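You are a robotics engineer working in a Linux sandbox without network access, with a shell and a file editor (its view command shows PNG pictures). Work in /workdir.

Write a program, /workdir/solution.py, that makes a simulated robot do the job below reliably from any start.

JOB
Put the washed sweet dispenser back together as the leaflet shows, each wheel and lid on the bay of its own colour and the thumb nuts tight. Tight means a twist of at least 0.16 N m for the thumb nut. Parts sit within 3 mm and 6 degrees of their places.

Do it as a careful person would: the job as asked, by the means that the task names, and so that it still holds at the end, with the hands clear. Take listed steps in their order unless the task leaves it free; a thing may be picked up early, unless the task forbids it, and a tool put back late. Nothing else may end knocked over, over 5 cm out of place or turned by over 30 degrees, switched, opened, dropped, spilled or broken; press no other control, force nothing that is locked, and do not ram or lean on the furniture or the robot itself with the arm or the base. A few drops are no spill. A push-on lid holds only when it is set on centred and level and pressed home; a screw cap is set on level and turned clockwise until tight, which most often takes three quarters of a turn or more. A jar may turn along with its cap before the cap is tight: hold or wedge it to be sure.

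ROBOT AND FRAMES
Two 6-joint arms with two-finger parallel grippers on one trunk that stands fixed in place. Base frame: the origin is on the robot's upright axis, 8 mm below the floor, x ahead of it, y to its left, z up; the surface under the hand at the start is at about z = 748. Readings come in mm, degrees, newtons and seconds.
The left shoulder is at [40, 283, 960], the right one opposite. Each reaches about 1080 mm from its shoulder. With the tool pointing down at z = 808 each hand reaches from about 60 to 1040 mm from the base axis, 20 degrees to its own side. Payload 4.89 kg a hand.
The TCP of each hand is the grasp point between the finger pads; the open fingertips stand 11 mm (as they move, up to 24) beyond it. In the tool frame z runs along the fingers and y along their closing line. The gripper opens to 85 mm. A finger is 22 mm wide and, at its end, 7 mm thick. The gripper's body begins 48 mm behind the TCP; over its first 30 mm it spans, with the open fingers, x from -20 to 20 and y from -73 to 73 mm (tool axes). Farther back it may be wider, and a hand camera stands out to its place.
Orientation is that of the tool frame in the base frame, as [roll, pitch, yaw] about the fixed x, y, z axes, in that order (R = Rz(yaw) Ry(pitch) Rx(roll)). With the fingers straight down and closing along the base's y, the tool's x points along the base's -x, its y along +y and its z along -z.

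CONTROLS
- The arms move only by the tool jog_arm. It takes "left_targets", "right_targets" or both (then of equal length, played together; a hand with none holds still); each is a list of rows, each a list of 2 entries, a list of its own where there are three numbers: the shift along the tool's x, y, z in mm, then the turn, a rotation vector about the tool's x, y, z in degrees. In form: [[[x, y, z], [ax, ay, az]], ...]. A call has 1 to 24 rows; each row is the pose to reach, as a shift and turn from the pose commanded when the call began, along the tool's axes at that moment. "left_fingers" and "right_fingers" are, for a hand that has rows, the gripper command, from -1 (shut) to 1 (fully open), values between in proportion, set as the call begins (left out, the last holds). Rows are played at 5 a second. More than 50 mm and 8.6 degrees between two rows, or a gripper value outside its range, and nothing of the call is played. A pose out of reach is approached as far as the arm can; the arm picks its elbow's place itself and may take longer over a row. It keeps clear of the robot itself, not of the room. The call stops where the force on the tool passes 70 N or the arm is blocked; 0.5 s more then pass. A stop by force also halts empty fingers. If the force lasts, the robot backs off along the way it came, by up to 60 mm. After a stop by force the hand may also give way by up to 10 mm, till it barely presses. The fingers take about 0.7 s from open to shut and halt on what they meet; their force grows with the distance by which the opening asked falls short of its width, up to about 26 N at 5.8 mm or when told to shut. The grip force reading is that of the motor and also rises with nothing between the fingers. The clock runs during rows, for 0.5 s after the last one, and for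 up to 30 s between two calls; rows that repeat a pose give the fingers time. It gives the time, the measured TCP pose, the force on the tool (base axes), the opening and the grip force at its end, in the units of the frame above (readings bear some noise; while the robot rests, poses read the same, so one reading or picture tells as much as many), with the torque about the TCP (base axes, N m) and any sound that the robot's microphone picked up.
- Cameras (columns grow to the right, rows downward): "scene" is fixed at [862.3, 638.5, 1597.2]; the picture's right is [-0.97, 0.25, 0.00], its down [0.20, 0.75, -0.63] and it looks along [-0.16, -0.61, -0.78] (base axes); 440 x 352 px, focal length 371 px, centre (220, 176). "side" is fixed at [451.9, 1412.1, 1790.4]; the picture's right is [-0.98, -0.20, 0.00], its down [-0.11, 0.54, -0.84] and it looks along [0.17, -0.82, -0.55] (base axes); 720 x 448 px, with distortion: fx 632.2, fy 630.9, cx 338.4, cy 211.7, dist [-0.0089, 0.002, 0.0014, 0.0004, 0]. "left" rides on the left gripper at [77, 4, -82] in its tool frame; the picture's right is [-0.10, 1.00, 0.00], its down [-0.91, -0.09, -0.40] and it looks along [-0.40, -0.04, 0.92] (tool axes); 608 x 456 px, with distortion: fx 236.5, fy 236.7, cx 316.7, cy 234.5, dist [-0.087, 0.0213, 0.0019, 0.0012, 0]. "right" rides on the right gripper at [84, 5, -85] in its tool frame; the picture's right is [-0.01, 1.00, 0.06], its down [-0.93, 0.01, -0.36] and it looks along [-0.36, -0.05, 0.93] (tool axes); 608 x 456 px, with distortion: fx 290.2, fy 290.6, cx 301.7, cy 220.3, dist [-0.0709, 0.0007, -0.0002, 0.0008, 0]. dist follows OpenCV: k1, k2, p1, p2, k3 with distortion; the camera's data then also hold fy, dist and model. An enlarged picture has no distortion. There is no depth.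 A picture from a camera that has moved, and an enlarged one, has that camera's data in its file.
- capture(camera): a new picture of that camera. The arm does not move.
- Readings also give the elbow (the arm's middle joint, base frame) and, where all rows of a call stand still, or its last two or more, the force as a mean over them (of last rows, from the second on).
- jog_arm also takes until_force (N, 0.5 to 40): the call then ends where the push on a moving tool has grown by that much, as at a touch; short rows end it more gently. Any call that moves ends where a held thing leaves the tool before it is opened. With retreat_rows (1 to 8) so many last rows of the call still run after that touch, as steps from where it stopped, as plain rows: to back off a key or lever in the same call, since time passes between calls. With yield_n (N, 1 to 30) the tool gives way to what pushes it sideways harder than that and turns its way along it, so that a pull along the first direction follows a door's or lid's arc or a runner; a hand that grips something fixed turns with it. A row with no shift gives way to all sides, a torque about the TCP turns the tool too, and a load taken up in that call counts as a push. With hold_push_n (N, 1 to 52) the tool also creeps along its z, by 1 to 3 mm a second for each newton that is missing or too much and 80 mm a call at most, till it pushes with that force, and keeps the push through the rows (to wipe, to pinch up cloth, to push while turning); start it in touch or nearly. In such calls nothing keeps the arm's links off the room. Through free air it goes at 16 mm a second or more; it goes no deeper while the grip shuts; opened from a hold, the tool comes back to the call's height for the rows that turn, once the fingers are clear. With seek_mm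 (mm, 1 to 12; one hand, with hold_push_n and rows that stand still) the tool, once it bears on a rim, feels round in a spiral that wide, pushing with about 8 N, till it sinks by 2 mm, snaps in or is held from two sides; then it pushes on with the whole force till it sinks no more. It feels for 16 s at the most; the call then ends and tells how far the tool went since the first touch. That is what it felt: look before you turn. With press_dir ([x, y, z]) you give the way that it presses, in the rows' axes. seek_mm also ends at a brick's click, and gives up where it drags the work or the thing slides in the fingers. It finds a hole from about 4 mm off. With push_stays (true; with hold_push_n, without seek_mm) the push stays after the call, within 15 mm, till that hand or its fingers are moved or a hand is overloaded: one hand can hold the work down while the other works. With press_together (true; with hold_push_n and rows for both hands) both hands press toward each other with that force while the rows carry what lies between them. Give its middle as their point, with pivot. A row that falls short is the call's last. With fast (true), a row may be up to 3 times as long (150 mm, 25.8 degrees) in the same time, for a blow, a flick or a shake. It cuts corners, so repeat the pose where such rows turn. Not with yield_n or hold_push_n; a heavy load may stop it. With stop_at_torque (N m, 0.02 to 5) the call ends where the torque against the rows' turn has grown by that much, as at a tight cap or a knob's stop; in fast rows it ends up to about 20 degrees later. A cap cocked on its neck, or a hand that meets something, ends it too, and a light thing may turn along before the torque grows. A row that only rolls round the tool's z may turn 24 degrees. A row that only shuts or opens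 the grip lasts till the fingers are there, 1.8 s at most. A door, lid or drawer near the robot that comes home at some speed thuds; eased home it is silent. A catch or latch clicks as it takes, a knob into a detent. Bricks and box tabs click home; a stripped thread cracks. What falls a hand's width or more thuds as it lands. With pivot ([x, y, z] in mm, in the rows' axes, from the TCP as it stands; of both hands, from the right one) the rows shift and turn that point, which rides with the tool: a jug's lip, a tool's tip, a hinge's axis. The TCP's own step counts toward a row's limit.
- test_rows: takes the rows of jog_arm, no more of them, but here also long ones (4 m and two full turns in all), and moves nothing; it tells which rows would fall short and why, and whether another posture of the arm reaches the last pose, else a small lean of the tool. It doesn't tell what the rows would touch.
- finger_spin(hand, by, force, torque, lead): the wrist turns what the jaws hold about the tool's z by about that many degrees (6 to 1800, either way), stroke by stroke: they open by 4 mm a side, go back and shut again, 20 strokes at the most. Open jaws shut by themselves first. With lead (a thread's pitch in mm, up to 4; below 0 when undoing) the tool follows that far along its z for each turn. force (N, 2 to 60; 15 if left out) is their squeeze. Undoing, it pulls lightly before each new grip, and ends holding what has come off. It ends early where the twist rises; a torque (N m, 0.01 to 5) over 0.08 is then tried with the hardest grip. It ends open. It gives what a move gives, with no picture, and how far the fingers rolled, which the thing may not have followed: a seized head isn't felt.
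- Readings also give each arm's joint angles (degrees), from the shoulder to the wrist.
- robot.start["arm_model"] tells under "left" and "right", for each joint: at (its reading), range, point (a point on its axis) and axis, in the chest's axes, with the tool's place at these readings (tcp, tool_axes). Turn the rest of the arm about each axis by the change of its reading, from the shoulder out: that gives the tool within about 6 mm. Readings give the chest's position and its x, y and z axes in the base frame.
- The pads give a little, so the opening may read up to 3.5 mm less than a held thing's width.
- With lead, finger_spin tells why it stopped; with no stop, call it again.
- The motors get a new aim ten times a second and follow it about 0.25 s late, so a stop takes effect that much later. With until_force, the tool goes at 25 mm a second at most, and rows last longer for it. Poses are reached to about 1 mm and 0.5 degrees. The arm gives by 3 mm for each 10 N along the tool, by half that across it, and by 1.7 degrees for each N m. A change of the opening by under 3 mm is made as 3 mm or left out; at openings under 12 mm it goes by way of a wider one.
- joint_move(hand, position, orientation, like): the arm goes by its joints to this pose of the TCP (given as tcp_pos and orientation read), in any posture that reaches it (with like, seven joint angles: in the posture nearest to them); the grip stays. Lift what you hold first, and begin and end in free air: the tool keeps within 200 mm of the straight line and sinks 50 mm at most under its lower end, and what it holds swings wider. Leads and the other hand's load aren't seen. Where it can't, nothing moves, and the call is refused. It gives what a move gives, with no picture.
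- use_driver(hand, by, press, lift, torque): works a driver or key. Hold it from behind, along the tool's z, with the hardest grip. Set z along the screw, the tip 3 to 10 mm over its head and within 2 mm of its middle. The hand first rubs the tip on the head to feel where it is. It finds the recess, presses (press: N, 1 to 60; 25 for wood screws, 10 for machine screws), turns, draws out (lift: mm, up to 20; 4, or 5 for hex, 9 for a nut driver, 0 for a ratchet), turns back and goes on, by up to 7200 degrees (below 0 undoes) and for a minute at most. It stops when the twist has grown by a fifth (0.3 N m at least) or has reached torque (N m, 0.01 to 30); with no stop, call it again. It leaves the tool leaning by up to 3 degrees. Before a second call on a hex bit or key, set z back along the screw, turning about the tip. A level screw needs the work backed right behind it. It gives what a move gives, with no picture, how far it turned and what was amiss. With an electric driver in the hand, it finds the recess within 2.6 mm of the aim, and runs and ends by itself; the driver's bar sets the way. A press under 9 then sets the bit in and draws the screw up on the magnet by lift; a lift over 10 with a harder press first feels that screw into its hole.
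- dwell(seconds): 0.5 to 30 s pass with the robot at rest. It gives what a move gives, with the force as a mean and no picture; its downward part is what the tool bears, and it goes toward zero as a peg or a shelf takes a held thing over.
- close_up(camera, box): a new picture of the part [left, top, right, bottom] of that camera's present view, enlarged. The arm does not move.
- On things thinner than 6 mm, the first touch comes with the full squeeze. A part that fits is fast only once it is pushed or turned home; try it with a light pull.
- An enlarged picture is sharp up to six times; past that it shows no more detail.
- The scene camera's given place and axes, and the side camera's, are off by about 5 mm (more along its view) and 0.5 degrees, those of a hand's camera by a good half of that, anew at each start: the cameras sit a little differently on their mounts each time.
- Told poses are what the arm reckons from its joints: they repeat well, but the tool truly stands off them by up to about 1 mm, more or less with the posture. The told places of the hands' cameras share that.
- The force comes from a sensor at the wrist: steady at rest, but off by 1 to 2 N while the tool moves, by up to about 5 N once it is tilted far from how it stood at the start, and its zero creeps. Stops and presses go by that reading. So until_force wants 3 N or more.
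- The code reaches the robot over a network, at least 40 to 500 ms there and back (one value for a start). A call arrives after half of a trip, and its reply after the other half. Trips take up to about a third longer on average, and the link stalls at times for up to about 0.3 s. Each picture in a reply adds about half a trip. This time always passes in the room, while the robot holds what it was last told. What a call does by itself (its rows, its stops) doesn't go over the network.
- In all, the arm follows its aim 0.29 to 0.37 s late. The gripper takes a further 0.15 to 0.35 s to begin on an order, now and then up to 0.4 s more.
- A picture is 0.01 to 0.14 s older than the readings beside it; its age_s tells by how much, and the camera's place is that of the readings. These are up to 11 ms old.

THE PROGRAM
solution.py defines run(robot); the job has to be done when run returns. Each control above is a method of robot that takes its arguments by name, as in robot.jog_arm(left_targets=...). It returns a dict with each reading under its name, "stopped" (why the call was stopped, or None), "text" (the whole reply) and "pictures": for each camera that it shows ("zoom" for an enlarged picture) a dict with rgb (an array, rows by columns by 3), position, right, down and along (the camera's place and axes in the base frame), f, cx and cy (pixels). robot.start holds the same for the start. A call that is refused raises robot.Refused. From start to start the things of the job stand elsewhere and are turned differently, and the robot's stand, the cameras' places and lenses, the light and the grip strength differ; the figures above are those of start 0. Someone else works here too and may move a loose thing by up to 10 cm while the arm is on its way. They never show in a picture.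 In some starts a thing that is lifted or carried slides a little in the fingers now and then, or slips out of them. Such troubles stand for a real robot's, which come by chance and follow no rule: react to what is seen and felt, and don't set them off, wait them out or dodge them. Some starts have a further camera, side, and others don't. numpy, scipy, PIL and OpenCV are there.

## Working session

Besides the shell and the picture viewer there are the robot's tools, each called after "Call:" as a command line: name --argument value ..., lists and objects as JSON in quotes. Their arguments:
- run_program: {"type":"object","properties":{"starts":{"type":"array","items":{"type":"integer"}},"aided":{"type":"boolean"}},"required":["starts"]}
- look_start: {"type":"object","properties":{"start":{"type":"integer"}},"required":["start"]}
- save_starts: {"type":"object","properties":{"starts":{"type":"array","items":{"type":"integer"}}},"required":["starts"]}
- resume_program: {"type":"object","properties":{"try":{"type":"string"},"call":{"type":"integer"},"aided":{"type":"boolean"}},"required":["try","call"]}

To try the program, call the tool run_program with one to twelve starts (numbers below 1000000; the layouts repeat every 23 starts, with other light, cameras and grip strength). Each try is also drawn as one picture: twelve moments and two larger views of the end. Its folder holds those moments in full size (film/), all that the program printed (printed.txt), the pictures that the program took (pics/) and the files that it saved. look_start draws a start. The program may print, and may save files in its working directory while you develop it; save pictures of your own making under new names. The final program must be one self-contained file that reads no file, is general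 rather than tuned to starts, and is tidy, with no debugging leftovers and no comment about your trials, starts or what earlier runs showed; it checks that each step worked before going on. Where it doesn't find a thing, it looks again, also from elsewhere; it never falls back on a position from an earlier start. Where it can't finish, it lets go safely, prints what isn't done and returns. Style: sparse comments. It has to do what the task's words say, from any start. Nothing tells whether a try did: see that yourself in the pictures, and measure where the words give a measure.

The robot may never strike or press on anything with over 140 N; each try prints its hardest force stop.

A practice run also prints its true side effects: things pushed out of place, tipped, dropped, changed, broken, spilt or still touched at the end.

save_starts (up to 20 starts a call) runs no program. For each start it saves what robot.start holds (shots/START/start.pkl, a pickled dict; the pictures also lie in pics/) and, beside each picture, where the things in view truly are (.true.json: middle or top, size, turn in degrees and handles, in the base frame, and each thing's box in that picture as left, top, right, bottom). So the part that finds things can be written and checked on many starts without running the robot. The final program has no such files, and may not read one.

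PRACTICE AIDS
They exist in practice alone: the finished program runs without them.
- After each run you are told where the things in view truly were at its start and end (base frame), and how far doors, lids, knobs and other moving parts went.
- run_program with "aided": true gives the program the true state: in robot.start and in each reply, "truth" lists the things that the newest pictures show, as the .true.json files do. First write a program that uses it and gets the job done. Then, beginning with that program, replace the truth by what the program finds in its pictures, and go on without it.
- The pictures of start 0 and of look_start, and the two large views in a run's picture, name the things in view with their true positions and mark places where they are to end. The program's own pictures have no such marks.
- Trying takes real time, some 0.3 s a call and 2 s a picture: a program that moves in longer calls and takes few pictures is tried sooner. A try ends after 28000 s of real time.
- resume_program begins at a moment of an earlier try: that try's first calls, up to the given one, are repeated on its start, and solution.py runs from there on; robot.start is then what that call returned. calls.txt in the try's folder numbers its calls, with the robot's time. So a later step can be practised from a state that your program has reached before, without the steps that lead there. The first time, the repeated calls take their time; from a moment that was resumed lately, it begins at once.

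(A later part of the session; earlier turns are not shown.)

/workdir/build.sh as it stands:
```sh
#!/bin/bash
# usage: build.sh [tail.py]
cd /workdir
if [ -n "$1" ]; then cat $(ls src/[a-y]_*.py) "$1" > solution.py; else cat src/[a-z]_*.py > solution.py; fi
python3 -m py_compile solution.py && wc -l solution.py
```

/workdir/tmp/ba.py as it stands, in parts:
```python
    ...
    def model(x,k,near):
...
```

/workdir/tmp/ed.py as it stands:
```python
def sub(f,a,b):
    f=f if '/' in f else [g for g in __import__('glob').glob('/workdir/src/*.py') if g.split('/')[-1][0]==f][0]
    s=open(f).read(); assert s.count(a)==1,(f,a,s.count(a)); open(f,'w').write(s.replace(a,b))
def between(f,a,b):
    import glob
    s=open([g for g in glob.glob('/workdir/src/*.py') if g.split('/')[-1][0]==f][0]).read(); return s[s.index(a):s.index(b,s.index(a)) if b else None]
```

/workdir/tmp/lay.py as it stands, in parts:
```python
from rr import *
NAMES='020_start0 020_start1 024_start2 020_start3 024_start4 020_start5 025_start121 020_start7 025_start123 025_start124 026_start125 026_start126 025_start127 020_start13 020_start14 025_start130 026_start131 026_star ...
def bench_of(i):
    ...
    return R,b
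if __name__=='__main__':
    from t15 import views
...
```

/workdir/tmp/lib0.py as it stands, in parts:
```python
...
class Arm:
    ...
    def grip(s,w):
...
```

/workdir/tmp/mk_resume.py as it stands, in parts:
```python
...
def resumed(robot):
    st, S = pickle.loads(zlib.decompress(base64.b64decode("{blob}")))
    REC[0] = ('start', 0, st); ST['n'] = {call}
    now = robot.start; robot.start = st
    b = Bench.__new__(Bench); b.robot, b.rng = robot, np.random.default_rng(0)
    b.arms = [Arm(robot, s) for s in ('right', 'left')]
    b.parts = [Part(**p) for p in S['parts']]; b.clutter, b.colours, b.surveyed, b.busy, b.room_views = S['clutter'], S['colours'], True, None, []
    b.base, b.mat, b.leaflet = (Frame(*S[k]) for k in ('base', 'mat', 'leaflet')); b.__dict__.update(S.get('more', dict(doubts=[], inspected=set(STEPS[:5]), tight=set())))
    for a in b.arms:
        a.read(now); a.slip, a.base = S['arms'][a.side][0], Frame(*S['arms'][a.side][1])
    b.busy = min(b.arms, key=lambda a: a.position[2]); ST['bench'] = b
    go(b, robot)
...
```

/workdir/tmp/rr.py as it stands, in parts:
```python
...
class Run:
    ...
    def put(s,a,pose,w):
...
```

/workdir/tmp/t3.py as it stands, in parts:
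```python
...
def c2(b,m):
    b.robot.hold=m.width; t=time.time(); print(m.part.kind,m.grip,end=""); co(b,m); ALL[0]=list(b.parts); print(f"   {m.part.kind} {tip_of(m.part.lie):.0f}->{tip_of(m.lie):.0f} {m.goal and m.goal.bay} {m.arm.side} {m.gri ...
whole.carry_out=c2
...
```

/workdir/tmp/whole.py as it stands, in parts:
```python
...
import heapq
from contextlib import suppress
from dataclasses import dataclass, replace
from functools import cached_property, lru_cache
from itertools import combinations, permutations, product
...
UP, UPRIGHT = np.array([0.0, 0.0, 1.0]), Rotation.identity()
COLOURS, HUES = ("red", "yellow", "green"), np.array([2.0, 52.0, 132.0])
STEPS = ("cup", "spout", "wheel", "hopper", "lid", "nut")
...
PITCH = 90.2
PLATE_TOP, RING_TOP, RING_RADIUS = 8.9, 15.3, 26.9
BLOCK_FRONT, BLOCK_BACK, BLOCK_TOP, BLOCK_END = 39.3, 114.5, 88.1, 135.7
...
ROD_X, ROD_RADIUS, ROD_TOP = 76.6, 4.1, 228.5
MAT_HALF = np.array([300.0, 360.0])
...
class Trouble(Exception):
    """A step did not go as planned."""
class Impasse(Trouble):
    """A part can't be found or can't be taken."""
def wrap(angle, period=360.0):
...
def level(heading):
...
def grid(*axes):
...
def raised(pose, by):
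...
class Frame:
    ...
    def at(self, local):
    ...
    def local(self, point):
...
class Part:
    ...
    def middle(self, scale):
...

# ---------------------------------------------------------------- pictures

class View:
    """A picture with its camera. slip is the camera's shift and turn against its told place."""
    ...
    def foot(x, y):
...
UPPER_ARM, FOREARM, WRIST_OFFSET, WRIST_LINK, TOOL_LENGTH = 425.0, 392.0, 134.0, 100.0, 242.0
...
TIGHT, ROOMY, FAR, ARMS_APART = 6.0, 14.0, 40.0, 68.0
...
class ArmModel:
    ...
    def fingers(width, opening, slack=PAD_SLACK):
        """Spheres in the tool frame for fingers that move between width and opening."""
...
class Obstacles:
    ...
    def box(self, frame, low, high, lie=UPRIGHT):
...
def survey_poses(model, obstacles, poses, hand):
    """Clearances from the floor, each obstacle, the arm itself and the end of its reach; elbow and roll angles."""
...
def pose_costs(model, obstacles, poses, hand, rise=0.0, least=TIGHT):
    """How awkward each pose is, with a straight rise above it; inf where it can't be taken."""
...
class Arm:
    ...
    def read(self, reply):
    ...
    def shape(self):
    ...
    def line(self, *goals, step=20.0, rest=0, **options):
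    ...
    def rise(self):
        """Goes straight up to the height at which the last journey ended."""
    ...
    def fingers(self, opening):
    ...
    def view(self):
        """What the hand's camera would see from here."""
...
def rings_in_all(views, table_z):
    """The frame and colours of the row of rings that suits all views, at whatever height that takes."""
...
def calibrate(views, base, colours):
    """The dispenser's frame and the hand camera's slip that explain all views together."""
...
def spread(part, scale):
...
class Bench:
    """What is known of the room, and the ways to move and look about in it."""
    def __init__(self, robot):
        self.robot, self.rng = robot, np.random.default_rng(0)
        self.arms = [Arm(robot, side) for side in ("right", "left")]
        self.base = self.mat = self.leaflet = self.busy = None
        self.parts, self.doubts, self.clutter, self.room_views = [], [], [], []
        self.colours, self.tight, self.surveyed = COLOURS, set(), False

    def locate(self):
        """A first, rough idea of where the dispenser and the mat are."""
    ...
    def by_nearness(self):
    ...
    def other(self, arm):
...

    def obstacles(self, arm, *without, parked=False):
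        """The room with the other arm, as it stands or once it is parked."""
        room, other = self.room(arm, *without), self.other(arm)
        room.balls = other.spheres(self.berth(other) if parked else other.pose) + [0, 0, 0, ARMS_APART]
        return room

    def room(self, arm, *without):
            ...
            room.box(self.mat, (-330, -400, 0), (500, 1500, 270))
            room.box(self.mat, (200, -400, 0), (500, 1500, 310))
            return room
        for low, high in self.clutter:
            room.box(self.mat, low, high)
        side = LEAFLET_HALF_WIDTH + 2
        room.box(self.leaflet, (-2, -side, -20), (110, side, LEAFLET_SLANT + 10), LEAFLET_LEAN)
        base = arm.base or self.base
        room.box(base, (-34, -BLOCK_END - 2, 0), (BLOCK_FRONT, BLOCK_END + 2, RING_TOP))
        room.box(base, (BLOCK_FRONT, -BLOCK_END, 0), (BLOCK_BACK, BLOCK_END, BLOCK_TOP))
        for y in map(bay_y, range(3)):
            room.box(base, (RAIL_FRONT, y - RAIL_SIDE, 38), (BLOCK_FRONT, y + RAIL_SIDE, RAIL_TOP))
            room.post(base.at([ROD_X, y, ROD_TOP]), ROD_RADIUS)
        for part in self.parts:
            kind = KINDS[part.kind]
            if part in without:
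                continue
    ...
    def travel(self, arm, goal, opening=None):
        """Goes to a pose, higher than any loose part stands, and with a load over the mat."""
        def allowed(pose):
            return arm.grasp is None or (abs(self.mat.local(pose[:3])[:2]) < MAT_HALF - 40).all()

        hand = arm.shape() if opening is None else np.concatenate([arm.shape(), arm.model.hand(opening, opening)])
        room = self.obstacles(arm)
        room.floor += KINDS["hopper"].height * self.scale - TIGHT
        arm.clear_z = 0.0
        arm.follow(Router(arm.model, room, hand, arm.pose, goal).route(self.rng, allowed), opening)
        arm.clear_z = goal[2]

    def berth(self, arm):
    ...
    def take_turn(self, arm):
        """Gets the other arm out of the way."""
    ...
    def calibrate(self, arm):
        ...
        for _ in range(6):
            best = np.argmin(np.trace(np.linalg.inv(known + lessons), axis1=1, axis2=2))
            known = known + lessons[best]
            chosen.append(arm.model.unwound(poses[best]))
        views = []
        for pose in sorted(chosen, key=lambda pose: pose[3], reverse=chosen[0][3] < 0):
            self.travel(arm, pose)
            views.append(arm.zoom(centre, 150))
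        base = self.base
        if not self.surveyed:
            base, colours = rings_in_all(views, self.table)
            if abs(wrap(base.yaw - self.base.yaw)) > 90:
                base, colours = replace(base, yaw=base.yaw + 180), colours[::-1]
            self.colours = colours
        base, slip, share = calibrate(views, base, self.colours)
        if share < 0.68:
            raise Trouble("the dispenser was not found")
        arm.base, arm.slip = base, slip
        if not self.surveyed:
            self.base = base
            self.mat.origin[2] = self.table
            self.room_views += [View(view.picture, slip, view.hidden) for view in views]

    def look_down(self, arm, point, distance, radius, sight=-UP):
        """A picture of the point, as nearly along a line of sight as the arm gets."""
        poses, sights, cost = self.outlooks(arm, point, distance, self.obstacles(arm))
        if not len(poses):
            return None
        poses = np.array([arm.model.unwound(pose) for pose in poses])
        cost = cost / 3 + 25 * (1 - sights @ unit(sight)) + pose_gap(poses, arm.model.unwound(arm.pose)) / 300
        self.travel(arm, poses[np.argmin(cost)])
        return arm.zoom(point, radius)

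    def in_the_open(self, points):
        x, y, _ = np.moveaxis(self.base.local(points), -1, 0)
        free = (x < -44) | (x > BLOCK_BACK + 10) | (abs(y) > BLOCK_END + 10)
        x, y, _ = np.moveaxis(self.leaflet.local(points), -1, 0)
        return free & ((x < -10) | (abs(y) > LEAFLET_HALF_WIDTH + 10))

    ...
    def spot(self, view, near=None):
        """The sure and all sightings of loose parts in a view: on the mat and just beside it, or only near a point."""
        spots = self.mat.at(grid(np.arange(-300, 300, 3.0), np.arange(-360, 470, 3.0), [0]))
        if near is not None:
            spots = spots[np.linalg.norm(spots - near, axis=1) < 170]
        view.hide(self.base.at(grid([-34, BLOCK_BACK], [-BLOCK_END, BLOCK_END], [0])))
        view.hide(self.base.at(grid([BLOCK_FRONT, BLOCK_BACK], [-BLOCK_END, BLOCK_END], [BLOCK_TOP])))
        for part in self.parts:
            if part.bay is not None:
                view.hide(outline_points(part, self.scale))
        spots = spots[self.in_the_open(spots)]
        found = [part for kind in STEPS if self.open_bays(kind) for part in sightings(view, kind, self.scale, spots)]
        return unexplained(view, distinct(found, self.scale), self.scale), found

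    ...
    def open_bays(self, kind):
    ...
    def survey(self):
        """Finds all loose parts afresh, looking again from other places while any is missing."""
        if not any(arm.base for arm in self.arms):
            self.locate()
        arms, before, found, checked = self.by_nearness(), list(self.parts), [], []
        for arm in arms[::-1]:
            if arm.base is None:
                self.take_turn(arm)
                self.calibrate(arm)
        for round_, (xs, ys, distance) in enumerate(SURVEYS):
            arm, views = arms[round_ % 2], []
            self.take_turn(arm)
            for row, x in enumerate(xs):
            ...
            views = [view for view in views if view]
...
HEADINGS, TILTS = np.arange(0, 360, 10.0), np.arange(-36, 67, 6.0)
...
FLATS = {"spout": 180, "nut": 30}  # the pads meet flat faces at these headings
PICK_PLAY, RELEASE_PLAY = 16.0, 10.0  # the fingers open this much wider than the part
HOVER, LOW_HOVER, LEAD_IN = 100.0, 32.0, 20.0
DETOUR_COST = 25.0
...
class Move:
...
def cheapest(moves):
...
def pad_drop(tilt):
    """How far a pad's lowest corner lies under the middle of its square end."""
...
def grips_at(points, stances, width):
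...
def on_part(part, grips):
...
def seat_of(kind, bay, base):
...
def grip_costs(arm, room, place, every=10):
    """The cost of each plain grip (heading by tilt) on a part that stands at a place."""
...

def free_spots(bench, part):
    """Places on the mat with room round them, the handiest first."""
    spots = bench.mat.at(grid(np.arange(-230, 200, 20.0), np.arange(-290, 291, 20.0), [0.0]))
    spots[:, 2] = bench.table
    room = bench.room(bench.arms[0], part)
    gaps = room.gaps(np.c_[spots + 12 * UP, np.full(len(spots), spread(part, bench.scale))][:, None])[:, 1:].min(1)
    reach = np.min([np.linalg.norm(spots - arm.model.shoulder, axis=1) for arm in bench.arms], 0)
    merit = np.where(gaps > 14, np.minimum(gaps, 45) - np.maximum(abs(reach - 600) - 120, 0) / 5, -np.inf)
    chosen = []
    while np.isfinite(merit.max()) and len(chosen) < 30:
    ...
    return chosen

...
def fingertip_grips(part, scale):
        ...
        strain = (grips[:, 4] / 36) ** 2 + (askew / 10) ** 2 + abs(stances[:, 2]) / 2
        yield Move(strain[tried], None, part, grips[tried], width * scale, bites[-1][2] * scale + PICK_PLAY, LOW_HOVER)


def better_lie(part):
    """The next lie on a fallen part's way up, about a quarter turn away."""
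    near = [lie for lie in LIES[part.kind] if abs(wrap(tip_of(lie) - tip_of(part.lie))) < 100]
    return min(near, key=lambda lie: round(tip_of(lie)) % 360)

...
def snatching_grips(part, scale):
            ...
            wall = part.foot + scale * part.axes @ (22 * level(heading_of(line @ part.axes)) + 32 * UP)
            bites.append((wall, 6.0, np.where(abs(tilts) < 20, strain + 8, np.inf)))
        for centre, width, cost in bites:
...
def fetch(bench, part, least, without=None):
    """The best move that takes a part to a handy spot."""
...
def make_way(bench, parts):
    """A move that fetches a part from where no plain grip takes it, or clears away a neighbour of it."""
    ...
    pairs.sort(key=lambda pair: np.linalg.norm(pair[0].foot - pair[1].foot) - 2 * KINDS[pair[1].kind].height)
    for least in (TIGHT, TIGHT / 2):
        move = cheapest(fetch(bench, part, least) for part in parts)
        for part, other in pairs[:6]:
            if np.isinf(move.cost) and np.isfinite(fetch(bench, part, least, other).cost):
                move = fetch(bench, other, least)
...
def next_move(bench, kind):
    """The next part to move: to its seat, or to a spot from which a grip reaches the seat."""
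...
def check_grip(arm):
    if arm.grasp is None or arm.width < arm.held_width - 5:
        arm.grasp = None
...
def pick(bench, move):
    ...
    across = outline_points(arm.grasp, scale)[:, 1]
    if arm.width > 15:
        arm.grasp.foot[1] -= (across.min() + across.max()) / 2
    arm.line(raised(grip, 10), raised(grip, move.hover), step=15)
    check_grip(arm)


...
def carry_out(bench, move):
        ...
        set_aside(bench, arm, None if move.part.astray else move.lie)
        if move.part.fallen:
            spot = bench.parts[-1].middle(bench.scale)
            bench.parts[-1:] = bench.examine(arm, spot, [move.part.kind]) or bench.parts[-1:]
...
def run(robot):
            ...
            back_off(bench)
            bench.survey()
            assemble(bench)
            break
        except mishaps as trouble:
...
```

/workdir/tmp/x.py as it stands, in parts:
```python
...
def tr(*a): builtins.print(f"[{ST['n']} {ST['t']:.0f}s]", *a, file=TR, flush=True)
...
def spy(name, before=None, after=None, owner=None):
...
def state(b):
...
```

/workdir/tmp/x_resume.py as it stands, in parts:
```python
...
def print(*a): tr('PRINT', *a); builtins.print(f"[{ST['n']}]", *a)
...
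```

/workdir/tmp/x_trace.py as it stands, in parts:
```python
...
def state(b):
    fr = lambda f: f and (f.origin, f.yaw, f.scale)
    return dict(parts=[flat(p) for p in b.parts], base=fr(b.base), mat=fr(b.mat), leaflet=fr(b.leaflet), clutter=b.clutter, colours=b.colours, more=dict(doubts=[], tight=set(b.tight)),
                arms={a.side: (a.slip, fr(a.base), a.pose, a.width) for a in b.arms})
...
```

View /workdir/a.png

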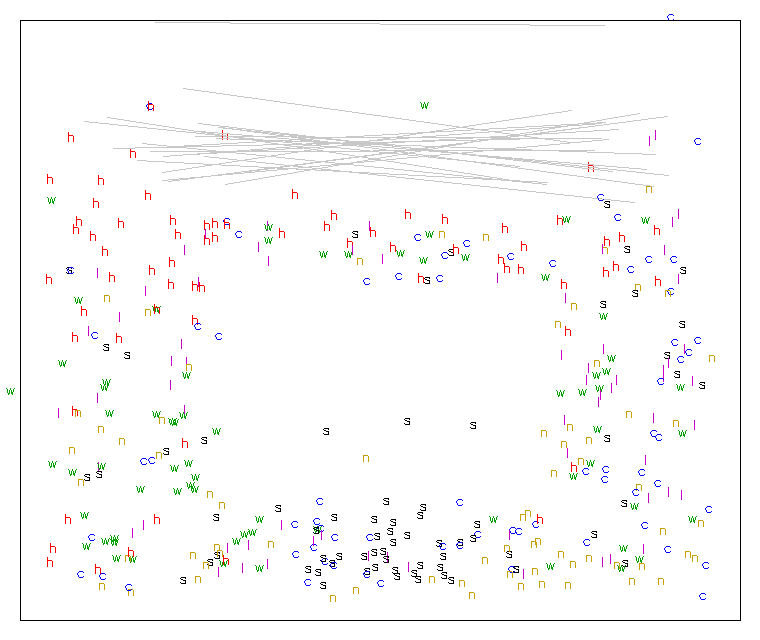

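```bash
cd /workdir/tmp && sed -i 's/020_start7 /029_start145 /' lay.py && rm leaf.pkl && python3 lay.py | grep -E "^7 |recomb"; cat > mc.py <<'EOF'
# mc.py i:j ...  robot stance of layout i with the arrangement of layout j
import sys
from lay import *
import whole
whole.settle_on=lambda v,p,*a: replace(p,score=1); whole.look_in_hand=lambda a: None; Bench.check_around=lambda *a: None; Arm.zoom=lambda *a: None
whole.sink=lambda arm,*way: arm.line(raised(way[-1],5)); whole.catch_thread=lambda *a: True; whole.tighten=lambda *a: True
def mixed(i,j):
    a,b=bench_of(i)[1],bench_of(j)[1]; m=replace(b.mat); to=replace(a.mat,origin=np.r_[a.mat.origin[:2],m.origin[2]])
    T=lambda f: Frame(to.at(m.local(f.origin)),f.yaw+to.yaw-m.yaw,f.scale)
    b.base,b.mat,b.leaflet=T(b.base),T(b.mat),T(b.leaflet)
    for p in b.parts: p.foot,p.yaw=to.at(m.local(p.foot)),p.yaw+to.yaw-m.yaw
    for arm in b.arms: arm.base=T(arm.base)
    for arm in b.arms: Run.put(None,arm,b.berth(arm),85)
    return b
def label(m): return f"{m.part.kind[0]}{'!' if m.goal is None else '*' if m.goal.bay is None else m.goal.bay}{m.arm.side[0].upper()}{m.grip[4]:.0f}:{m.cost:.0f}"
def far(b,p): return min(np.linalg.norm((p.foot-a.model.shoulder)[:2]) for a in b.arms)
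def plan(b,full=False):
    out=[]
    for k in STEPS:
        for n in range(12):
            if not b.open_bays(k): break
            try:
                m=next_move(b,k); b.robot.hold=m.width
                if m.goal is None or m.goal.bay is None: out.append(label(m))
                if m.goal is None or full: carry_out(b,m)
                else: b.parts=[p for p in b.parts if p is not m.part]+[replace(m.goal,colour=m.part.colour)]; b.busy=m.arm
            except Trouble as e:
                left=[p for p in b.parts if p.kind==k and p.bay is None]
                out.append(f'FAIL {k} '+('' if isinstance(e,Impasse) else str(e))+str([(round(far(b,p)),*b.mat.local(p.foot)[:2].round().astype(int).tolist()) for p in left])+str([round(far(b,seat_of(k,i,b.base))) for i in b.open_bays(k)]))
                for a in b.arms: a.grasp=None; Run.put(None,a,b.berth(a),85)
                b.parts=[p for p in b.parts if p not in left]+[seat_of(k,i,b.base) for i in b.open_bays(k)]
        if b.open_bays(k): out.append('FAIL loop '+k)
    return out
if __name__=='__main__':
  for s in sys.argv[1:]:
    i,j=map(int,s.split(':')); b=mixed(i,j); t=time.time(); d=max(far(b,p) for p in b.parts)
    print(s,round(d),*plan(b),f'{time.time()-t:.0f}s',flush=True)
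EOF
python3 - <<'EOF' > pairs.txt
import random
random.seed(1); P=[f'{i}:{j}' for i in range(23) for j in range(23) if i!=j]; random.shuffle(P); print('\n'.join(P))
EOF
export OMP_NUM_THREADS=1 OPENBLAS_NUM_THREADS=1; (python3 mc.py $(sed -n 1,60p pairs.txt) > mc_a.txt 2>&1 & python3 mc.py $(sed -n 61,120p pairs.txt) > mc_b.txt 2>&1; wait); cat mc_a.txt mc_b.txt | grep -c .; grep -h FAIL mc_?.txt
```

```text
7 mat [ 731. -482.] -33 base [-131.  -21.] 15 leaf [152.  -6.] -2 h839 c808 h793
recombined [ 943.  980. 1015. 1057. 1116.] 0.0661625708884688 real [ 962.  996. 1020. 1051. 1062.]
Still running in the background as job /tmp/bash_jobs.1000/f4b15299f55f (pid 10028).
```

```bash
cd /workdir/tmp; sleep 420; cat mc_a.txt mc_b.txt | grep -c .; grep -h FAIL mc_?.txt
```

```text
103
5:1 1085 FAIL spout [(1085, 46, 314)][837] w*R12:15 w*L-18:16 35s
5:13 1115 FAIL hopper [(1115, 179, 314)][857] 25s
4:1 1098 FAIL spout [(1098, 46, 314)][868] w*R18:16 w*L24:16 43s
18:0 1001 FAIL spout [(973, 65, -68)][749] 35s
9:2 940 s*R-6:8 FAIL wheel [(939, 56, -39)][868] 46s
4:3 1097 FAIL hopper [(1097, 64, 280)][928] 29s
4:16 1162 w*R30:16 h!L-54:18 FAIL hopper [(1162, 136, 284)][929] 33s
```

```bash
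cd /workdir/tmp; sleep 200; cat mc_a.txt mc_b.txt | grep -c .; grep -h FAIL mc_?.txt | cut -c1-60| tr '\n' ';'; cat > mc2.py <<'EOF'
from mc import *
import lay,functools,copy,mc
_b=functools.lru_cache(None)(lambda i: pickle.dumps(strip(lay.bench_of(i)[1])))
def strip(b):
    b.robot.start={k:v for k,v in b.robot.start.items() if k!='pictures'}; return b
mc.bench_of=lambda i:(None,pickle.loads(_b(i)))
def alone(b,p): b.parts=[p]+[seat_of(k,i,b.base) for k in STEPS[:STEPS.index(p.kind)] for i in range(3)]
def plain(b,p): return min(grip_costs(a,b.obstacles(a,parked=True),p,FLATS.get(p.kind,10)).min() for a in b.arms)
if __name__=='__main__':
  for s in sys.argv[1:]:
    b=mixed(*map(int,s.split(':')))
    for n,p in enumerate(list(b.parts)):
        if far(b,p)>860:
            alone(b,p)
            if np.isinf(plain(b,p)) and np.isinf(fetch(b,p,3).cost):
                b.parts=[p]; print(s,n,p.kind,round(far(b,p)),*b.base.local(p.foot)[:2].round(),'early ok' if np.isfinite(fetch(b,p,3).cost) else '',flush=True)
EOF
export OMP_NUM_THREADS=1 OPENBLAS_NUM_THREADS=1; (python3 mc2.py 21:21 $(sed -n 1,253p pairs.txt) > m2_a.txt 2>&1 & python3 mc2.py $(sed -n 254,506p pairs.txt) > m2_b.txt 2>&1; wait); cat m2_?.txt | sort -k4 -n | tr '\n' ';'
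```

```text
117
5:1 1085 FAIL spout [(1085, 46, 314)][837] w*R12:15 w*L-18:1;5:13 1115 FAIL hopper [(1115, 179, 314)][857] 25s;4:1 1098 FAIL spout [(1098, 46, 314)][868] w*R18:16 w*L24:16;18:0 1001 FAIL spout [(973, 65, -68)][749] 35s;9:2 940 s*R-6:8 FAIL wheel [(939, 56, -39)][868] 46s;4:3 1097 FAIL hopper [(1097, 64, 280)][928] 29s;4:16 1162 w*R30:16 h!L-54:18 FAIL hopper [(1162, 136, 284)][;9:21 7 spout 922 166.0 -47.0 ;6:9 13 lid 925 190.0 95.0 early ok;11:0 4 spout 933 179.0 -70.0 ;18:21 7 spout 935 166.0 -47.0 ;9:2 4 wheel 939 177.0 -25.0 ;11:4 15 nut 944 174.0 -122.0 early ok;9:0 4 spout 958 179.0 -70.0 ;9:4 15 nut 970 174.0 -122.0 early ok;14:4 15 nut 973 174.0 -122.0 early ok;18:0 4 spout 973 179.0 -70.0 ;4:15 13 lid 1055 168.0 210.0 ;21:21 5 hopper 1070 338.0 251.0 ;21:5 5 cup 1071 345.0 283.0 ;5:1 11 spout 1085 167.0 325.0 ;21:13 9 hopper 1089 313.0 333.0 ;0:5 5 cup 1090 345.0 283.0 ;13:9 9 wheel 1090 87.0 374.0 ;4:3 5 hopper 1097 164.0 299.0 ;4:1 11 spout 1098 167.0 325.0 ;4:2 9 hopper 1100 131.0 343.0 ;6:13 9 hopper 1108 313.0 333.0 ;4:0 14 hopper 1114 206.0 261.0 ;5:13 9 hopper 1115 313.0 333.0 ;4:12 9 hopper 1116 202.0 295.0 ;6:21 5 hopper 1121 338.0 251.0 ;6:5 5 cup 1121 345.0 283.0 ;5:15 11 wheel 1122 172.0 384.0 ;4:18 10 hopper 1125 262.0 283.0 ;5:17 1 hopper 1126 292.0 333.0 ;8:21 5 hopper 1128 338.0 251.0 ;8:5 5 cup 1128 345.0 283.0 ;4:20 12 hopper 1130 211.0 377.0 ;4:22 11 hopper 1136 196.0 304.0 ;4:10 12 hopper 1144 280.0 296.0 ;4:21 5 hopper 1158 338.0 251.0 ;4:5 5 cup 1159 345.0 283.0 ;4:16 9 hopper 1162 254.0 294.0 ;4:15 11 wheel 1168 172.0 384.0 ;4:17 1 hopper 1186 292.0 333.0 ;4:13 9 hopper 1214 313.0 333.0 ;
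```

```bash
cd /workdir/tmp; cat > mc3.py <<'EOF'
from mc2 import *
def shifted(b,p,dx,dy,turn=0):
    f=Frame(B0.at(np.array([dx,dy,0])/B0.scale),B0.yaw+turn,B0.scale); b.base=f
    for a in b.arms: a.base=f
    alone(b,p)
for l in sys.argv[1:]:
    s,n=l.split('/'); b=mixed(*map(int,s.split(':'))); p=b.parts[int(n)]; B0=b.base; out=[]
    for dx,dy,t in [(0,d,0) for d in(-135,-90,-45,45,90,135)]+[(d,0,0) for d in(-90,-45,45)]+[(0,0,-25),(0,0,25)]:
        shifted(b,p,dx,dy,t); out.append(f'{min(plain(b,p),fetch(b,p,6).cost):3.0f}')
    print(f'{s:6}{p.kind:7}',round(far(b,p)),'y',*out[:6],'x',*out[6:9],'t',*out[9:],flush=True)
EOF
export OMP_NUM_THREADS=1 OPENBLAS_NUM_THREADS=1; cat m2_?.txt | sort -k4 -n | awk '$4<=1090{print $1"/"$2}' > hard.txt; (python3 mc3.py $(head -8 hard.txt) > m3a.txt & python3 mc3.py $(tail -n +9 hard.txt) > m3b.txt; wait); cat m3a.txt m3b.txt
```

```text
9:21  spout   922 y  10   7  13 inf  13   1 x   1   4 inf t   2 inf
6:9   lid     925 y   3   3  14   5   3   3 x   1   3 inf t inf   3
11:0  spout   933 y inf inf inf inf  13   2 x   2   4 inf t  10 inf
18:21 spout   935 y  15  13  18 inf  13   1 x   1   5 inf t   4 inf
9:2   wheel   939 y   7 inf inf inf  22   3 x   2   3 inf t  13 inf
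11:4  nut     944 y   6   6   6   6   3   3 x   2   5 inf t  14  10
9:0   spout   958 y inf inf inf  22  13   1 x   2   4 inf t  12 inf
9:4   nut     970 y   8   8   9   5   3   3 x   4   8 inf t  17   7
14:4  nut     973 y  12  12  13   3   2   2 x   2   2 inf t   3   6
18:0  spout   973 y inf inf inf inf  12   1 x   3   4 inf t inf inf
4:15  lid     1055 y   9   9   9 inf inf inf x   5   5 inf t  10 inf
21:21 hopper  1070 y inf inf inf inf inf inf x inf inf inf t inf inf
21:5  cup     1071 y  25 inf inf inf inf inf x inf inf inf t inf inf
5:1   spout   1085 y inf inf inf inf inf inf x inf inf inf t inf inf
21:13 hopper  1089 y  12 inf inf inf inf inf x inf inf inf t inf inf
0:5   cup     1090 y inf inf inf inf inf inf x inf inf inf t inf inf
13:9  wheel   1090 y inf inf inf inf inf inf x inf inf inf t inf inf
```

```bash
cd /workdir/tmp; cp -r ../src src_037; cat > e31.py <<'EOF'
from ed import *
sub('h', """        yield Move(strain[tried], None, part, grips[tried], width * scale, bites[-1][2] * scale + PICK_PLAY, LOW_HOVER)
""", """        yield Move(strain[tried], None, part, grips[tried], width * scale, bites[-1][2] * scale + PICK_PLAY, LOW_HOVER)
    stances = grid(np.arange(0, 360, 5.0), np.arange(-60, 61, 3.0))
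    for side in (-90, 90) if part.kind in ("cup", "hopper") else ():
        rim = scale * ((kind.radius - 1.5) * level(stances[:, 0] + side) + kind.height * UP)
        grips = grips_at(rim + (pad_drop(stances[:, 1:]) - 10) * UP, stances, WALL)
        yield Move(10 + (stances[:, 1] / 36) ** 2, None, part, grips, WALL, WALL + RELEASE_PLAY, LOW_HOVER)
""")
sub('h', "bites.append((wall, 6.0, ", "bites.append((wall, WALL, ")
sub('h', "HOVER, LOW_HOVER, LEAD_IN", "WALL = 6.0  # between flat pads on the curved wall of a cup or hopper\nHOVER, LOW_HOVER, LEAD_IN")
EOF
python3 e31.py; export OMP_NUM_THREADS=1 OPENBLAS_NUM_THREADS=1; (python3 mc3.py 21:21/5 21:5/5 > m3a.txt & python3 mc3.py 21:13/9 0:5/5 > m3b.txt; wait); cat m3a.txt m3b.txt
```

```text
21:21 hopper  1070 y  26 inf inf  23  21  21 x  23 inf inf t inf  24
21:5  cup     1071 y  25 inf inf inf inf inf x inf inf inf t inf inf
21:13 hopper  1089 y  12 inf inf inf inf inf x inf inf inf t inf inf
0:5   cup     1090 y inf inf inf inf inf inf x inf inf inf t inf inf
```

```bash
cd /workdir/tmp; cat > e32.py <<'EOF'
from ed import *
sub('a', "from contextlib import suppress\n", "from contextlib import suppress\nfrom copy import copy\n")
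sub('a', "PLATE_TOP, RING_TOP, RING_RADIUS = 8.9, 15.3, 26.9", "PLATE_FRONT, PLATE_TOP, RING_TOP, RING_RADIUS = -34.0, 8.9, 15.3, 26.9")
sub('g', "room.box(base, (-34, ", "room.box(base, (PLATE_FRONT, ")
sub('g', "grid([-34, BLOCK_BACK]", "grid([PLATE_FRONT, BLOCK_BACK]")
sub('g', "free = (x < -44) |", "free = (x < PLATE_FRONT - 10) |")
sub('g', """        self.colours, self.tight, self.surveyed = COLOURS, set(), False
""", """        self.colours, self.tight, self.surveyed = COLOURS, set(), False
        self.lane = []  # where the dispenser passes when it is slid aside, from its own place on
""")
sub('g', """    def obstacles(self, arm, *without, parked=False):
""", '''    def imagined(self, parts, base):
        """The bench with only these parts, and with the dispenser at another place."""
        bench = copy(self)
        bench.arms, bench.parts = [copy(arm) for arm in self.arms], parts
        for owner in (bench, *bench.arms):
            owner.base = base
        return bench

    def obstacles(self, arm, *without, parked=False):
''')
sub('g', between('g', "        base = self.base\n        if not self.surveyed:", "    def look_down"), '''        base, colours = rings_in_all(views, self.table)
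        if abs(wrap(base.yaw - self.base.yaw)) > 90:
            base, colours = replace(base, yaw=base.yaw + 180), colours[::-1]
        base, slip, share = calibrate(views, base, colours)
        if share < 0.68:
            raise Trouble("the dispenser was not found")
        self.base, self.colours, arm.base, arm.slip = base, colours, base, slip
        self.mat.origin[2] = self.table
        self.room_views += [View(view.picture, slip, view.hidden) for view in views]

    def measure_dispenser(self):
        for arm in self.by_nearness()[::-1]:
            if arm.base is None:
                self.take_turn(arm)
                self.calibrate(arm)

''')
sub('g', """        if not any(arm.base for arm in self.arms):
            self.locate()
        arms, before, found, checked = self.by_nearness(), list(self.parts), [], []
        for arm in arms[::-1]:
            if arm.base is None:
                self.take_turn(arm)
                self.calibrate(arm)
""", """        if not self.room_views:
            self.locate()
        self.measure_dispenser()
        arms, before, found, checked = self.by_nearness(), list(self.parts), [], []
""")
sub('h', "def free_spots(bench, part):\n", '''def in_lane(lane, points, radius):
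    """Whether things of a radius at these points are in the way of the sliding dispenser."""
    low, high = [PLATE_FRONT, -BLOCK_END], [BLOCK_BACK, BLOCK_END]
    places = [frame.local(points)[..., :2] for frame in lane]
    return np.any([np.linalg.norm(place - place.clip(low, high), axis=-1) < radius + 18 for place in places], 0)


def free_spots(bench, part):
''')
sub('h', """    merit = np.where(gaps > 14, np.minimum(gaps, 45) - np.maximum(abs(reach - 600) - 120, 0) / 5, -np.inf)
""", """    free = (gaps > 14) & ~in_lane(bench.lane, spots, spread(part, bench.scale) + 10)
    merit = np.where(free, np.minimum(gaps, 45) - np.maximum(abs(reach - 600) - 120, 0) / 5, -np.inf)
""")
sub('i', "arm.width < arm.held_width - 5:", "arm.width < max(arm.held_width - 5, arm.held_width / 3):")
sub('i', """    if arm.width > 15:
        arm.grasp.foot[1] -= (across.min() + across.max()) / 2
""", """    if arm.width > 15:
        arm.grasp.foot[1] -= (across.min() + across.max()) / 2
    else:
        arm.grasp.astray = True
""")
sub('i', "        if move.part.fallen:\n", "        if move.part.fallen or move.width == WALL:\n")
sub('y', "            bench.survey()\n", "            bench.survey()\n            gather(bench)\n")
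open('/workdir/src/k_gather.py','w').write('''# ---------------------------------------------------------------- parts behind the dispenser

ROD_OPENING = 36.0


def reach_cost(bench, part, base, steps=()):
    """How awkward it is to fetch the part, with the dispenser at a place and these steps done."""
    seated = [seat_of(kind, bay, base) for kind, bay in product(steps, range(3))]
    return fetch(bench.imagined([part, *seated], base), part, TIGHT).cost


def shut_off(bench, part):
    far = min(np.linalg.norm(part.foot - arm.model.shoulder) for arm in bench.arms) > UPPER_ARM + FOREARM
    return far and np.isinf(reach_cost(bench, part, bench.base, STEPS[:STEPS.index(part.kind) + 1]))


def blockers(bench, lane):
    return [part for part in bench.parts if in_lane(lane, part.middle(bench.scale), spread(part, bench.scale))]


def rod_grip(bench, lane):
    """The best grip low on the middle rod, against the dispenser's frame, for all of a lane."""
    stances, scale = grid(HEADINGS, TILTS), bench.scale
    width, hover = 2 * ROD_RADIUS * scale, (ROD_TOP - BLOCK_TOP) * scale + LEAD_IN
    grips = grips_at(scale * np.array([ROD_X, 0, BLOCK_TOP + 6]) + pad_drop(stances[:, 1:]) * UP, stances, width)
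    parts, moves = list(set(bench.parts) - set(blockers(bench, lane))), []
    for index, arm in enumerate(bench.arms):
        hand, cost = arm.model.hand(width, ROD_OPENING), (stances[:, 1] / 36) ** 2
        for frame in lane[::3]:
            then, poses = bench.imagined(parts, frame), on_part(Part("base", frame.origin, frame.yaw), grips)
            cost += pose_costs(arm.model, then.obstacles(then.arms[index], parked=True), poses, hand, hover) / 3
        moves.append(Move(cost.min(), arm, None, grips[np.argmin(cost)], width, ROD_OPENING, hover))
    return cheapest(moves)


def lane_to(base, origin):
    return [replace(base, origin=point) for point in np.linspace(base.origin, np.r_[origin[:2], base.origin[2]], 7)]


def slide(bench, origin):
    """Clears the way, and draws the bare dispenser over the mat by its middle rod."""
    lane = lane_to(bench.base, origin)
    for part in blockers(bench, lane):
        bring_near(bench, part)
    move, shift = rod_grip(bench, lane), np.r_[lane[-1].origin - lane[0].origin, 0, 0]
    if np.isinf(move.cost) or blockers(bench, lane):
        raise Impasse("the dispenser can't be slid")
    arm, base = move.arm, move.arm.base
    grip = on_part(Part("base", base.origin, base.yaw), move.grip)
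    bench.take_turn(arm)
    bench.travel(arm, raised(grip, move.hover), move.opening)
    if not arm.line(grip, step=10, rest=2, until_force=6):
        raise Trouble("the fingers met something by the rod")
    arm.fingers(0)
    there = arm.width > move.width / 3 and arm.line(grip + shift, step=5, rest=2, until_force=25)
    arm.fingers(move.opening)
    bench.base = replace(base, origin=base.origin + (arm.position - grip[:3]) * [1, 1, 0])
    arm.base = bench.other(arm).base = None
    arm.rise()
    bench.measure_dispenser()
    if not there or np.linalg.norm(bench.base.origin - origin) > 12:
        raise Trouble("the dispenser did not slide")


def bring_near(bench, part):
    for _ in range(5):
        if part in bench.parts:
            carry_out(bench, make_way(bench, [part]))


def open_way(bench, part):
    """Slides the dispenser as little as it takes to let an arm past its rods."""
    def cost(lane):
        corners = lane[-1].at(grid([PLATE_FRONT, BLOCK_BACK], [-BLOCK_END, BLOCK_END], [0]))
        if (abs(bench.mat.local(corners)[:, :2]) > MAT_HALF - 30).any() or part in blockers(bench, lane):
            return np.inf
        effort = np.linalg.norm(lane[-1].origin - lane[0].origin) / 10 + 8 * len(blockers(bench, lane))
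        return effort + reach_cost(bench, part, lane[-1]) + rod_grip(bench, lane).cost / 2

    lanes = [lane_to(bench.base, bench.base.origin + length * level(bench.base.yaw + heading))
             for length, heading in product((45, 90, 135), np.arange(90, 271, 45.0))]
    costs = [cost(lane) for lane in lanes]
    if np.isinf(min(costs)):
        raise Impasse(f"a {part.kind} is out of reach")
    bench.lane = lanes[np.argmin(costs)]
    slide(bench, bench.lane[-1].origin)


def slide_back(bench):
    if bench.lane and np.linalg.norm(bench.base.origin - bench.lane[0].origin) > 12:
        with suppress(Impasse):
            slide(bench, bench.lane[0].origin)
    bench.lane = []


def gather(bench):
    """While the dispenser is bare, fetches the parts to which it would bar the way."""
    for part in list(bench.parts) if all(part.bay is None for part in bench.parts) else ():
        home = bench.lane[0] if bench.lane else bench.base
        if part in bench.parts and shut_off(bench.imagined([], home), part):
            with suppress(Impasse):
                if np.isinf(reach_cost(bench, part, bench.base)):
                    slide_back(bench)
                    open_way(bench, part)
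                bring_near(bench, part)
    slide_back(bench)


''')
EOF
python3 e32.py; cat src.py | head -12; python3 - <<'EOF'
import re
s=open('/workdir/tmp/mc.py').read()
s=s.replace("    out=[]\n    for k in STEPS:","""    out=[]
    def co(b,m):
        out.append('('+label(m)+')'); b.robot.hold=m.width; CO(b,m); b.robot.hold=8
    def md(b):
        out.append('SLIDE'+str((b.lane[0].local(b.base.origin)[:2]*b.scale).round().astype(int).tolist()))
        for a in b.arms: a.base=b.base
    whole.carry_out=co; Bench.measure_dispenser=md; Bench.examine=lambda *a: []; b.robot.hold=8
    try: gather(b)
    except Trouble as e: out.append('FAIL gather '+str(e))
    if os.environ.get('ONLY'): return out
    for k in STEPS:""").replace("def label(m)","CO=whole.carry_out\ndef label(m)").replace('''{m.cost:.0f}"''','''{m.cost:.0f}"+'W'*int(m.width==6)''')
open('/workdir/tmp/mc.py','w').write(s)
EOF
export OMP_NUM_THREADS=1 OPENBLAS_NUM_THREADS=1; (python3 mc.py 21:21 9:2 6:9 > m3a.txt 2>&1 & sleep 2; python3 mc.py 18:0 4:15 21:5 > m3b.txt 2>&1; wait); cat m3a.txt m3b.txt
```

```text
import sys,pickle,json,time,glob; sys.path.insert(0,'/workdir/tmp')
_files=sorted(glob.glob('/workdir/src/[a-z]_*.py'))
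import os; _t=f'/workdir/tmp/w{os.getpid()}'; _f=open(_t,'w'); _f.write(''.join(open(f).read() for f in _files)); _f.close(); os.replace(_t,'/workdir/tmp/whole.py')
from whole import *
from mont import mont
np.set_printoptions(suppress=True,linewidth=200,precision=2)
def draw(view,uv,col=(255,0,255),im=None,k=1):
    if im is None: im=cv2.resize(view.rgb[...,::-1],None,fx=k,fy=k,interpolation=cv2.INTER_CUBIC)
    for p in np.reshape(uv,(-1,2)):
        if abs(p).max()<5000: cv2.circle(im,tuple((((p+.5)*k-.5)*8).round().astype(int).tolist()),8,col,-1,cv2.LINE_AA,3)
    return im
NAMES={'catch cup':'cup','spout':'spout','portion wheel':'wheel','hopper':'hopper','hopper lid':'lid','thumb nut':'nut'}
Traceback (most recent call last):
  File "/workdir/tmp/mc.py", line 47, in <module>
    print(s,round(d),*plan(b),f'{time.time()-t:.0f}s',flush=True)
                      ~~~~^^^
  File "/workdir/tmp/mc.py", line 26, in plan
    try: gather(b)
         ~~~~~~^^^
  File "/workdir/tmp/whole.py", line 2139, in gather
    home = bench.lane[0] if bench.lane else bench.base
                            ^^^^^^^^^^
AttributeError: 'Bench' object has no attribute 'lane'
Traceback (most recent call last):
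  File "/workdir/tmp/mc.py", line 47, in <module>
    print(s,round(d),*plan(b),f'{time.time()-t:.0f}s',flush=True)
                      ~~~~^^^
  File "/workdir/tmp/mc.py", line 26, in plan
    try: gather(b)
         ~~~~~~^^^
  File "/workdir/tmp/whole.py", line 2139, in gather
    home = bench.lane[0] if bench.lane else bench.base
                            ^^^^^^^^^^
AttributeError: 'Bench' object has no attribute 'lane'
```

```bash
cd /workdir/tmp; sed -i 's/b.__dict__.update(S.get(.more.,{}))/b.lane=[]; &/' rr.py; sed -i "s/b.__dict__.update(S.get('more'/b.lane = []; b.room_views = [0]; &/" mk_resume.py; sed -i "s/more=dict(doubts=\[\], /more=dict(doubts=[], /" x_trace.py
export OMP_NUM_THREADS=1 OPENBLAS_NUM_THREADS=1; (python3 mc.py 21:21 9:2 6:9 > m3a.txt 2>&1 & sleep 2; python3 mc.py 18:0 4:15 21:5 > m3b.txt 2>&1; wait); cat m3a.txt m3b.txt
```

```text
21:21 1070 (c!R0:0) SLIDE[-32, 32] (h!R57:17W) SLIDE[0, 0] s*R24:9 n*R18:12 102s
9:2 940 (w!R0:0) SLIDE[-33, -32] (w!R45:6) SLIDE[0, 0] s*R12:8 100s
6:9 966 (l!R54:18) w*R24:16 n*L-12:11 n*L-12:11 68s
18:0 1001 (w!L0:0) (s!R0:0) SLIDE[-32, 32] (h!R-24:1) (s!R24:14) FAIL gather there is no room to set a part down FAIL spout [][810] 73s
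4:15 1168 (s!L0:0) SLIDE[-45, 0] (h!L-27:1) (l!L48:15) SLIDE[0, 0] FAIL wheel [(1168, 116, 334)][769] 108s
21:5 1071 (s!R0:0) (w!R0:0) (s!R0:0) (l!R0:1) (s!R0:0) (n!L9:1) SLIDE[-95, 95] (h!R-9:0) (c!R-42:13) SLIDE[0, 0] c!R54:15 s*R6:9 113s
```

```bash
cd /workdir/tmp; cat > t33.py <<'EOF'
from mc import *
L=whole.lower
def lower(b,arm,goal,h):
    try: L(b,arm,goal,h)
    except Trouble as e:
        print('lower',e,arm.pose,goal.foot,h)
        room=b.obstacles(arm); N=['floor','other','trunk','wall','shelf','nleaf']+['clut']*25+['leaflet','plate','block']+['rail','rod']*3+[p.kind for p in b.parts]+['own','reach']
        for z in (0,20,40,60,90):
            G=survey_poses(arm.model,room,raised(arm.pose,z)[None],arm.shape())[0][0]; print('  ',z,[(N[j],round(G[j])) for j in np.argsort(G)[:4]])
        raise
whole.lower=lower
F=whole.free_spots
def fs(b,p):
    r=F(b,p); print('spots',len(r),[round(min(np.linalg.norm(s-a.model.shoulder) for a in b.arms)) for s in r[:12]]); return r
whole.free_spots=fs
os.environ['ONLY']='1'; print(*plan(mixed(*map(int,sys.argv[1].split(':')))))
EOF
python3 t33.py 18:0 2>&1 | head -30
```

```text
spots 13 [747, 901, 844, 949, 917, 859, 975, 974, 964, 1030, 988, 1112]
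spots 12 [851, 901, 917, 949, 859, 975, 974, 964, 1030, 988, 1112, 1061]
spots 11 [876, 937, 975, 990, 961, 1051, 988, 1030, 988, 1112, 1061]
spots 11 [851, 901, 949, 975, 990, 974, 1044, 1030, 988, 1112, 1071]
(w!L0:0) (s!R0:0) SLIDE[-32, 32] (h!R-24:1) (s!R24:14) FAIL gather there is no room to set a part down
```

```bash
cd /workdir/tmp; cat > e33.py <<'EOF'
from ed import *
sub('h', "axis=-1) < radius + 18 for place", "axis=-1) < radius + 10 for place")
sub('h', "spread(part, bench.scale) + 10)", "spread(part, bench.scale) + 6)")
sub('h', """    spots = bench.mat.at(grid(np.arange(-230, 200, 20.0), np.arange(-290, 291, 20.0), [0.0]))
    spots[:, 2] = bench.table
""", """    places = grid(np.arange(-250, 200, 10.0), np.arange(-310, 311, 10.0), [0.0])
    spots, inland = bench.mat.at(places), (MAT_HALF - abs(places[:, :2])).min(1)
    spots[:, 2] = bench.table
""")
sub('h', """    merit = np.where(free, np.minimum(gaps, 45) - np.maximum(abs(reach - 600) - 120, 0) / 5, -np.inf)
""", """    merit = np.minimum(gaps, 45) + np.minimum(inland, 70) - np.maximum(abs(reach - 600) - 120, 0) / 5
    merit[~free] = -np.inf
""")
sub('k', "+ 8 * len(blockers(bench, lane))", "+ 12 * len(blockers(bench, lane))")
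sub('k', "product((45, 90, 135),", "product((30, 50, 90, 135),")
EOF
python3 e33.py; export OMP_NUM_THREADS=1 OPENBLAS_NUM_THREADS=1; (python3 mc.py 21:21 9:2 9:21 11:0 18:21 > m3a.txt 2>&1 & sleep 2; python3 mc.py 18:0 9:0 9:4 14:4 21:5 > m3b.txt 2>&1; wait); cat m3a.txt m3b.txt
```

```text
21:21 1070 SLIDE[-21, 21] (h!R-60:24W) SLIDE[0, 0] s*R24:9 n*R-12:12 82s
9:2 940 SLIDE[-31, 0] (w!R45:7) SLIDE[0, 0] s*R-6:8 95s
9:21 1027 SLIDE[-21, -21] (s!L-6:3) SLIDE[0, 0] n!L48:10 112s
11:0 979 SLIDE[-30, 0] (h!R-24:0) (s!R27:8) SLIDE[0, 0] s!R-6:0 109s
18:21 982 SLIDE[-21, -21] (s!L-6:4) SLIDE[0, 0] n*R-12:12 n!L48:9 117s
18:0 1001 SLIDE[-30, 0] (h!R-24:1) (s!R27:9) SLIDE[0, 0] s!R-6:0 88s
9:0 980 SLIDE[-30, 0] (h!R-21:0) (s!R27:8) SLIDE[0, 0] w*R18:19 107s
9:4 1001 SLIDE[-21, -22] (n!L48:5) SLIDE[0, 0] n*L-18:12 91s
14:4 973 (n!L51:18) FAIL gather there is no room for the arm FAIL nut [(973, 82, -57)][859] 49s
21:5 1071 (w!R0:0) (s!R0:0) (l!R0:1) SLIDE[-64, 64] (h!R-9:0) (c!R-45:30W) SLIDE[0, 0] n*L-12:12 107s
```

```bash
cd /workdir/tmp; cat > e34.py <<'EOF'
from ed import *
sub('g', """        hand = arm.shape() if opening is None else""", """        if opening is not None and opening < arm.width - 10:
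            arm.fingers(opening)
        hand = arm.shape() if opening is None else""")
sub('k', "    bench.lane = lanes[np.argmin(costs)]\n", "    bench.lane += lanes[np.argmin(costs)]\n")
sub('k', """                if np.isinf(reach_cost(bench, part, bench.base)):
                    slide_back(bench)
                    open_way(bench, part)
""", """                for least in (TIGHT, TIGHT / 2):
                    if np.isinf(fetch(bench.imagined([part], bench.base), part, least).cost):
                        open_way(bench, part)
""")
EOF
python3 e34.py; cat > b_slide.py <<'EOF'
spy('measure_dispenser', after=lambda r, b: tr('BASE', *[f'{a.base.origin} {a.base.yaw:.1f}' for a in b.arms]), owner=Bench)
spy('slide', lambda b, o: (REC.append(('move', ST['n'], state(b))), tr('SLIDE', b.base.origin, '->', o)))
def assemble(b):
    if any(r[0] == 'move' for r in REC): return
    lanes = [lane_to(b.base, b.base.origin + 50 * level(b.base.yaw + h)) for h in ((180,) if b.base.origin[1] > -100 else (90, 270))]
    b.lane += min(lanes, key=lambda l: len(blockers(b, l)))
    slide(b, b.lane[-1].origin); slide_back(b)
EOF
cd ..; cat tmp/x_trace.py tmp/b_slide.py > tmp/x.py; ./build.sh tmp/x.py
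```

```text
2282 solution.py
```

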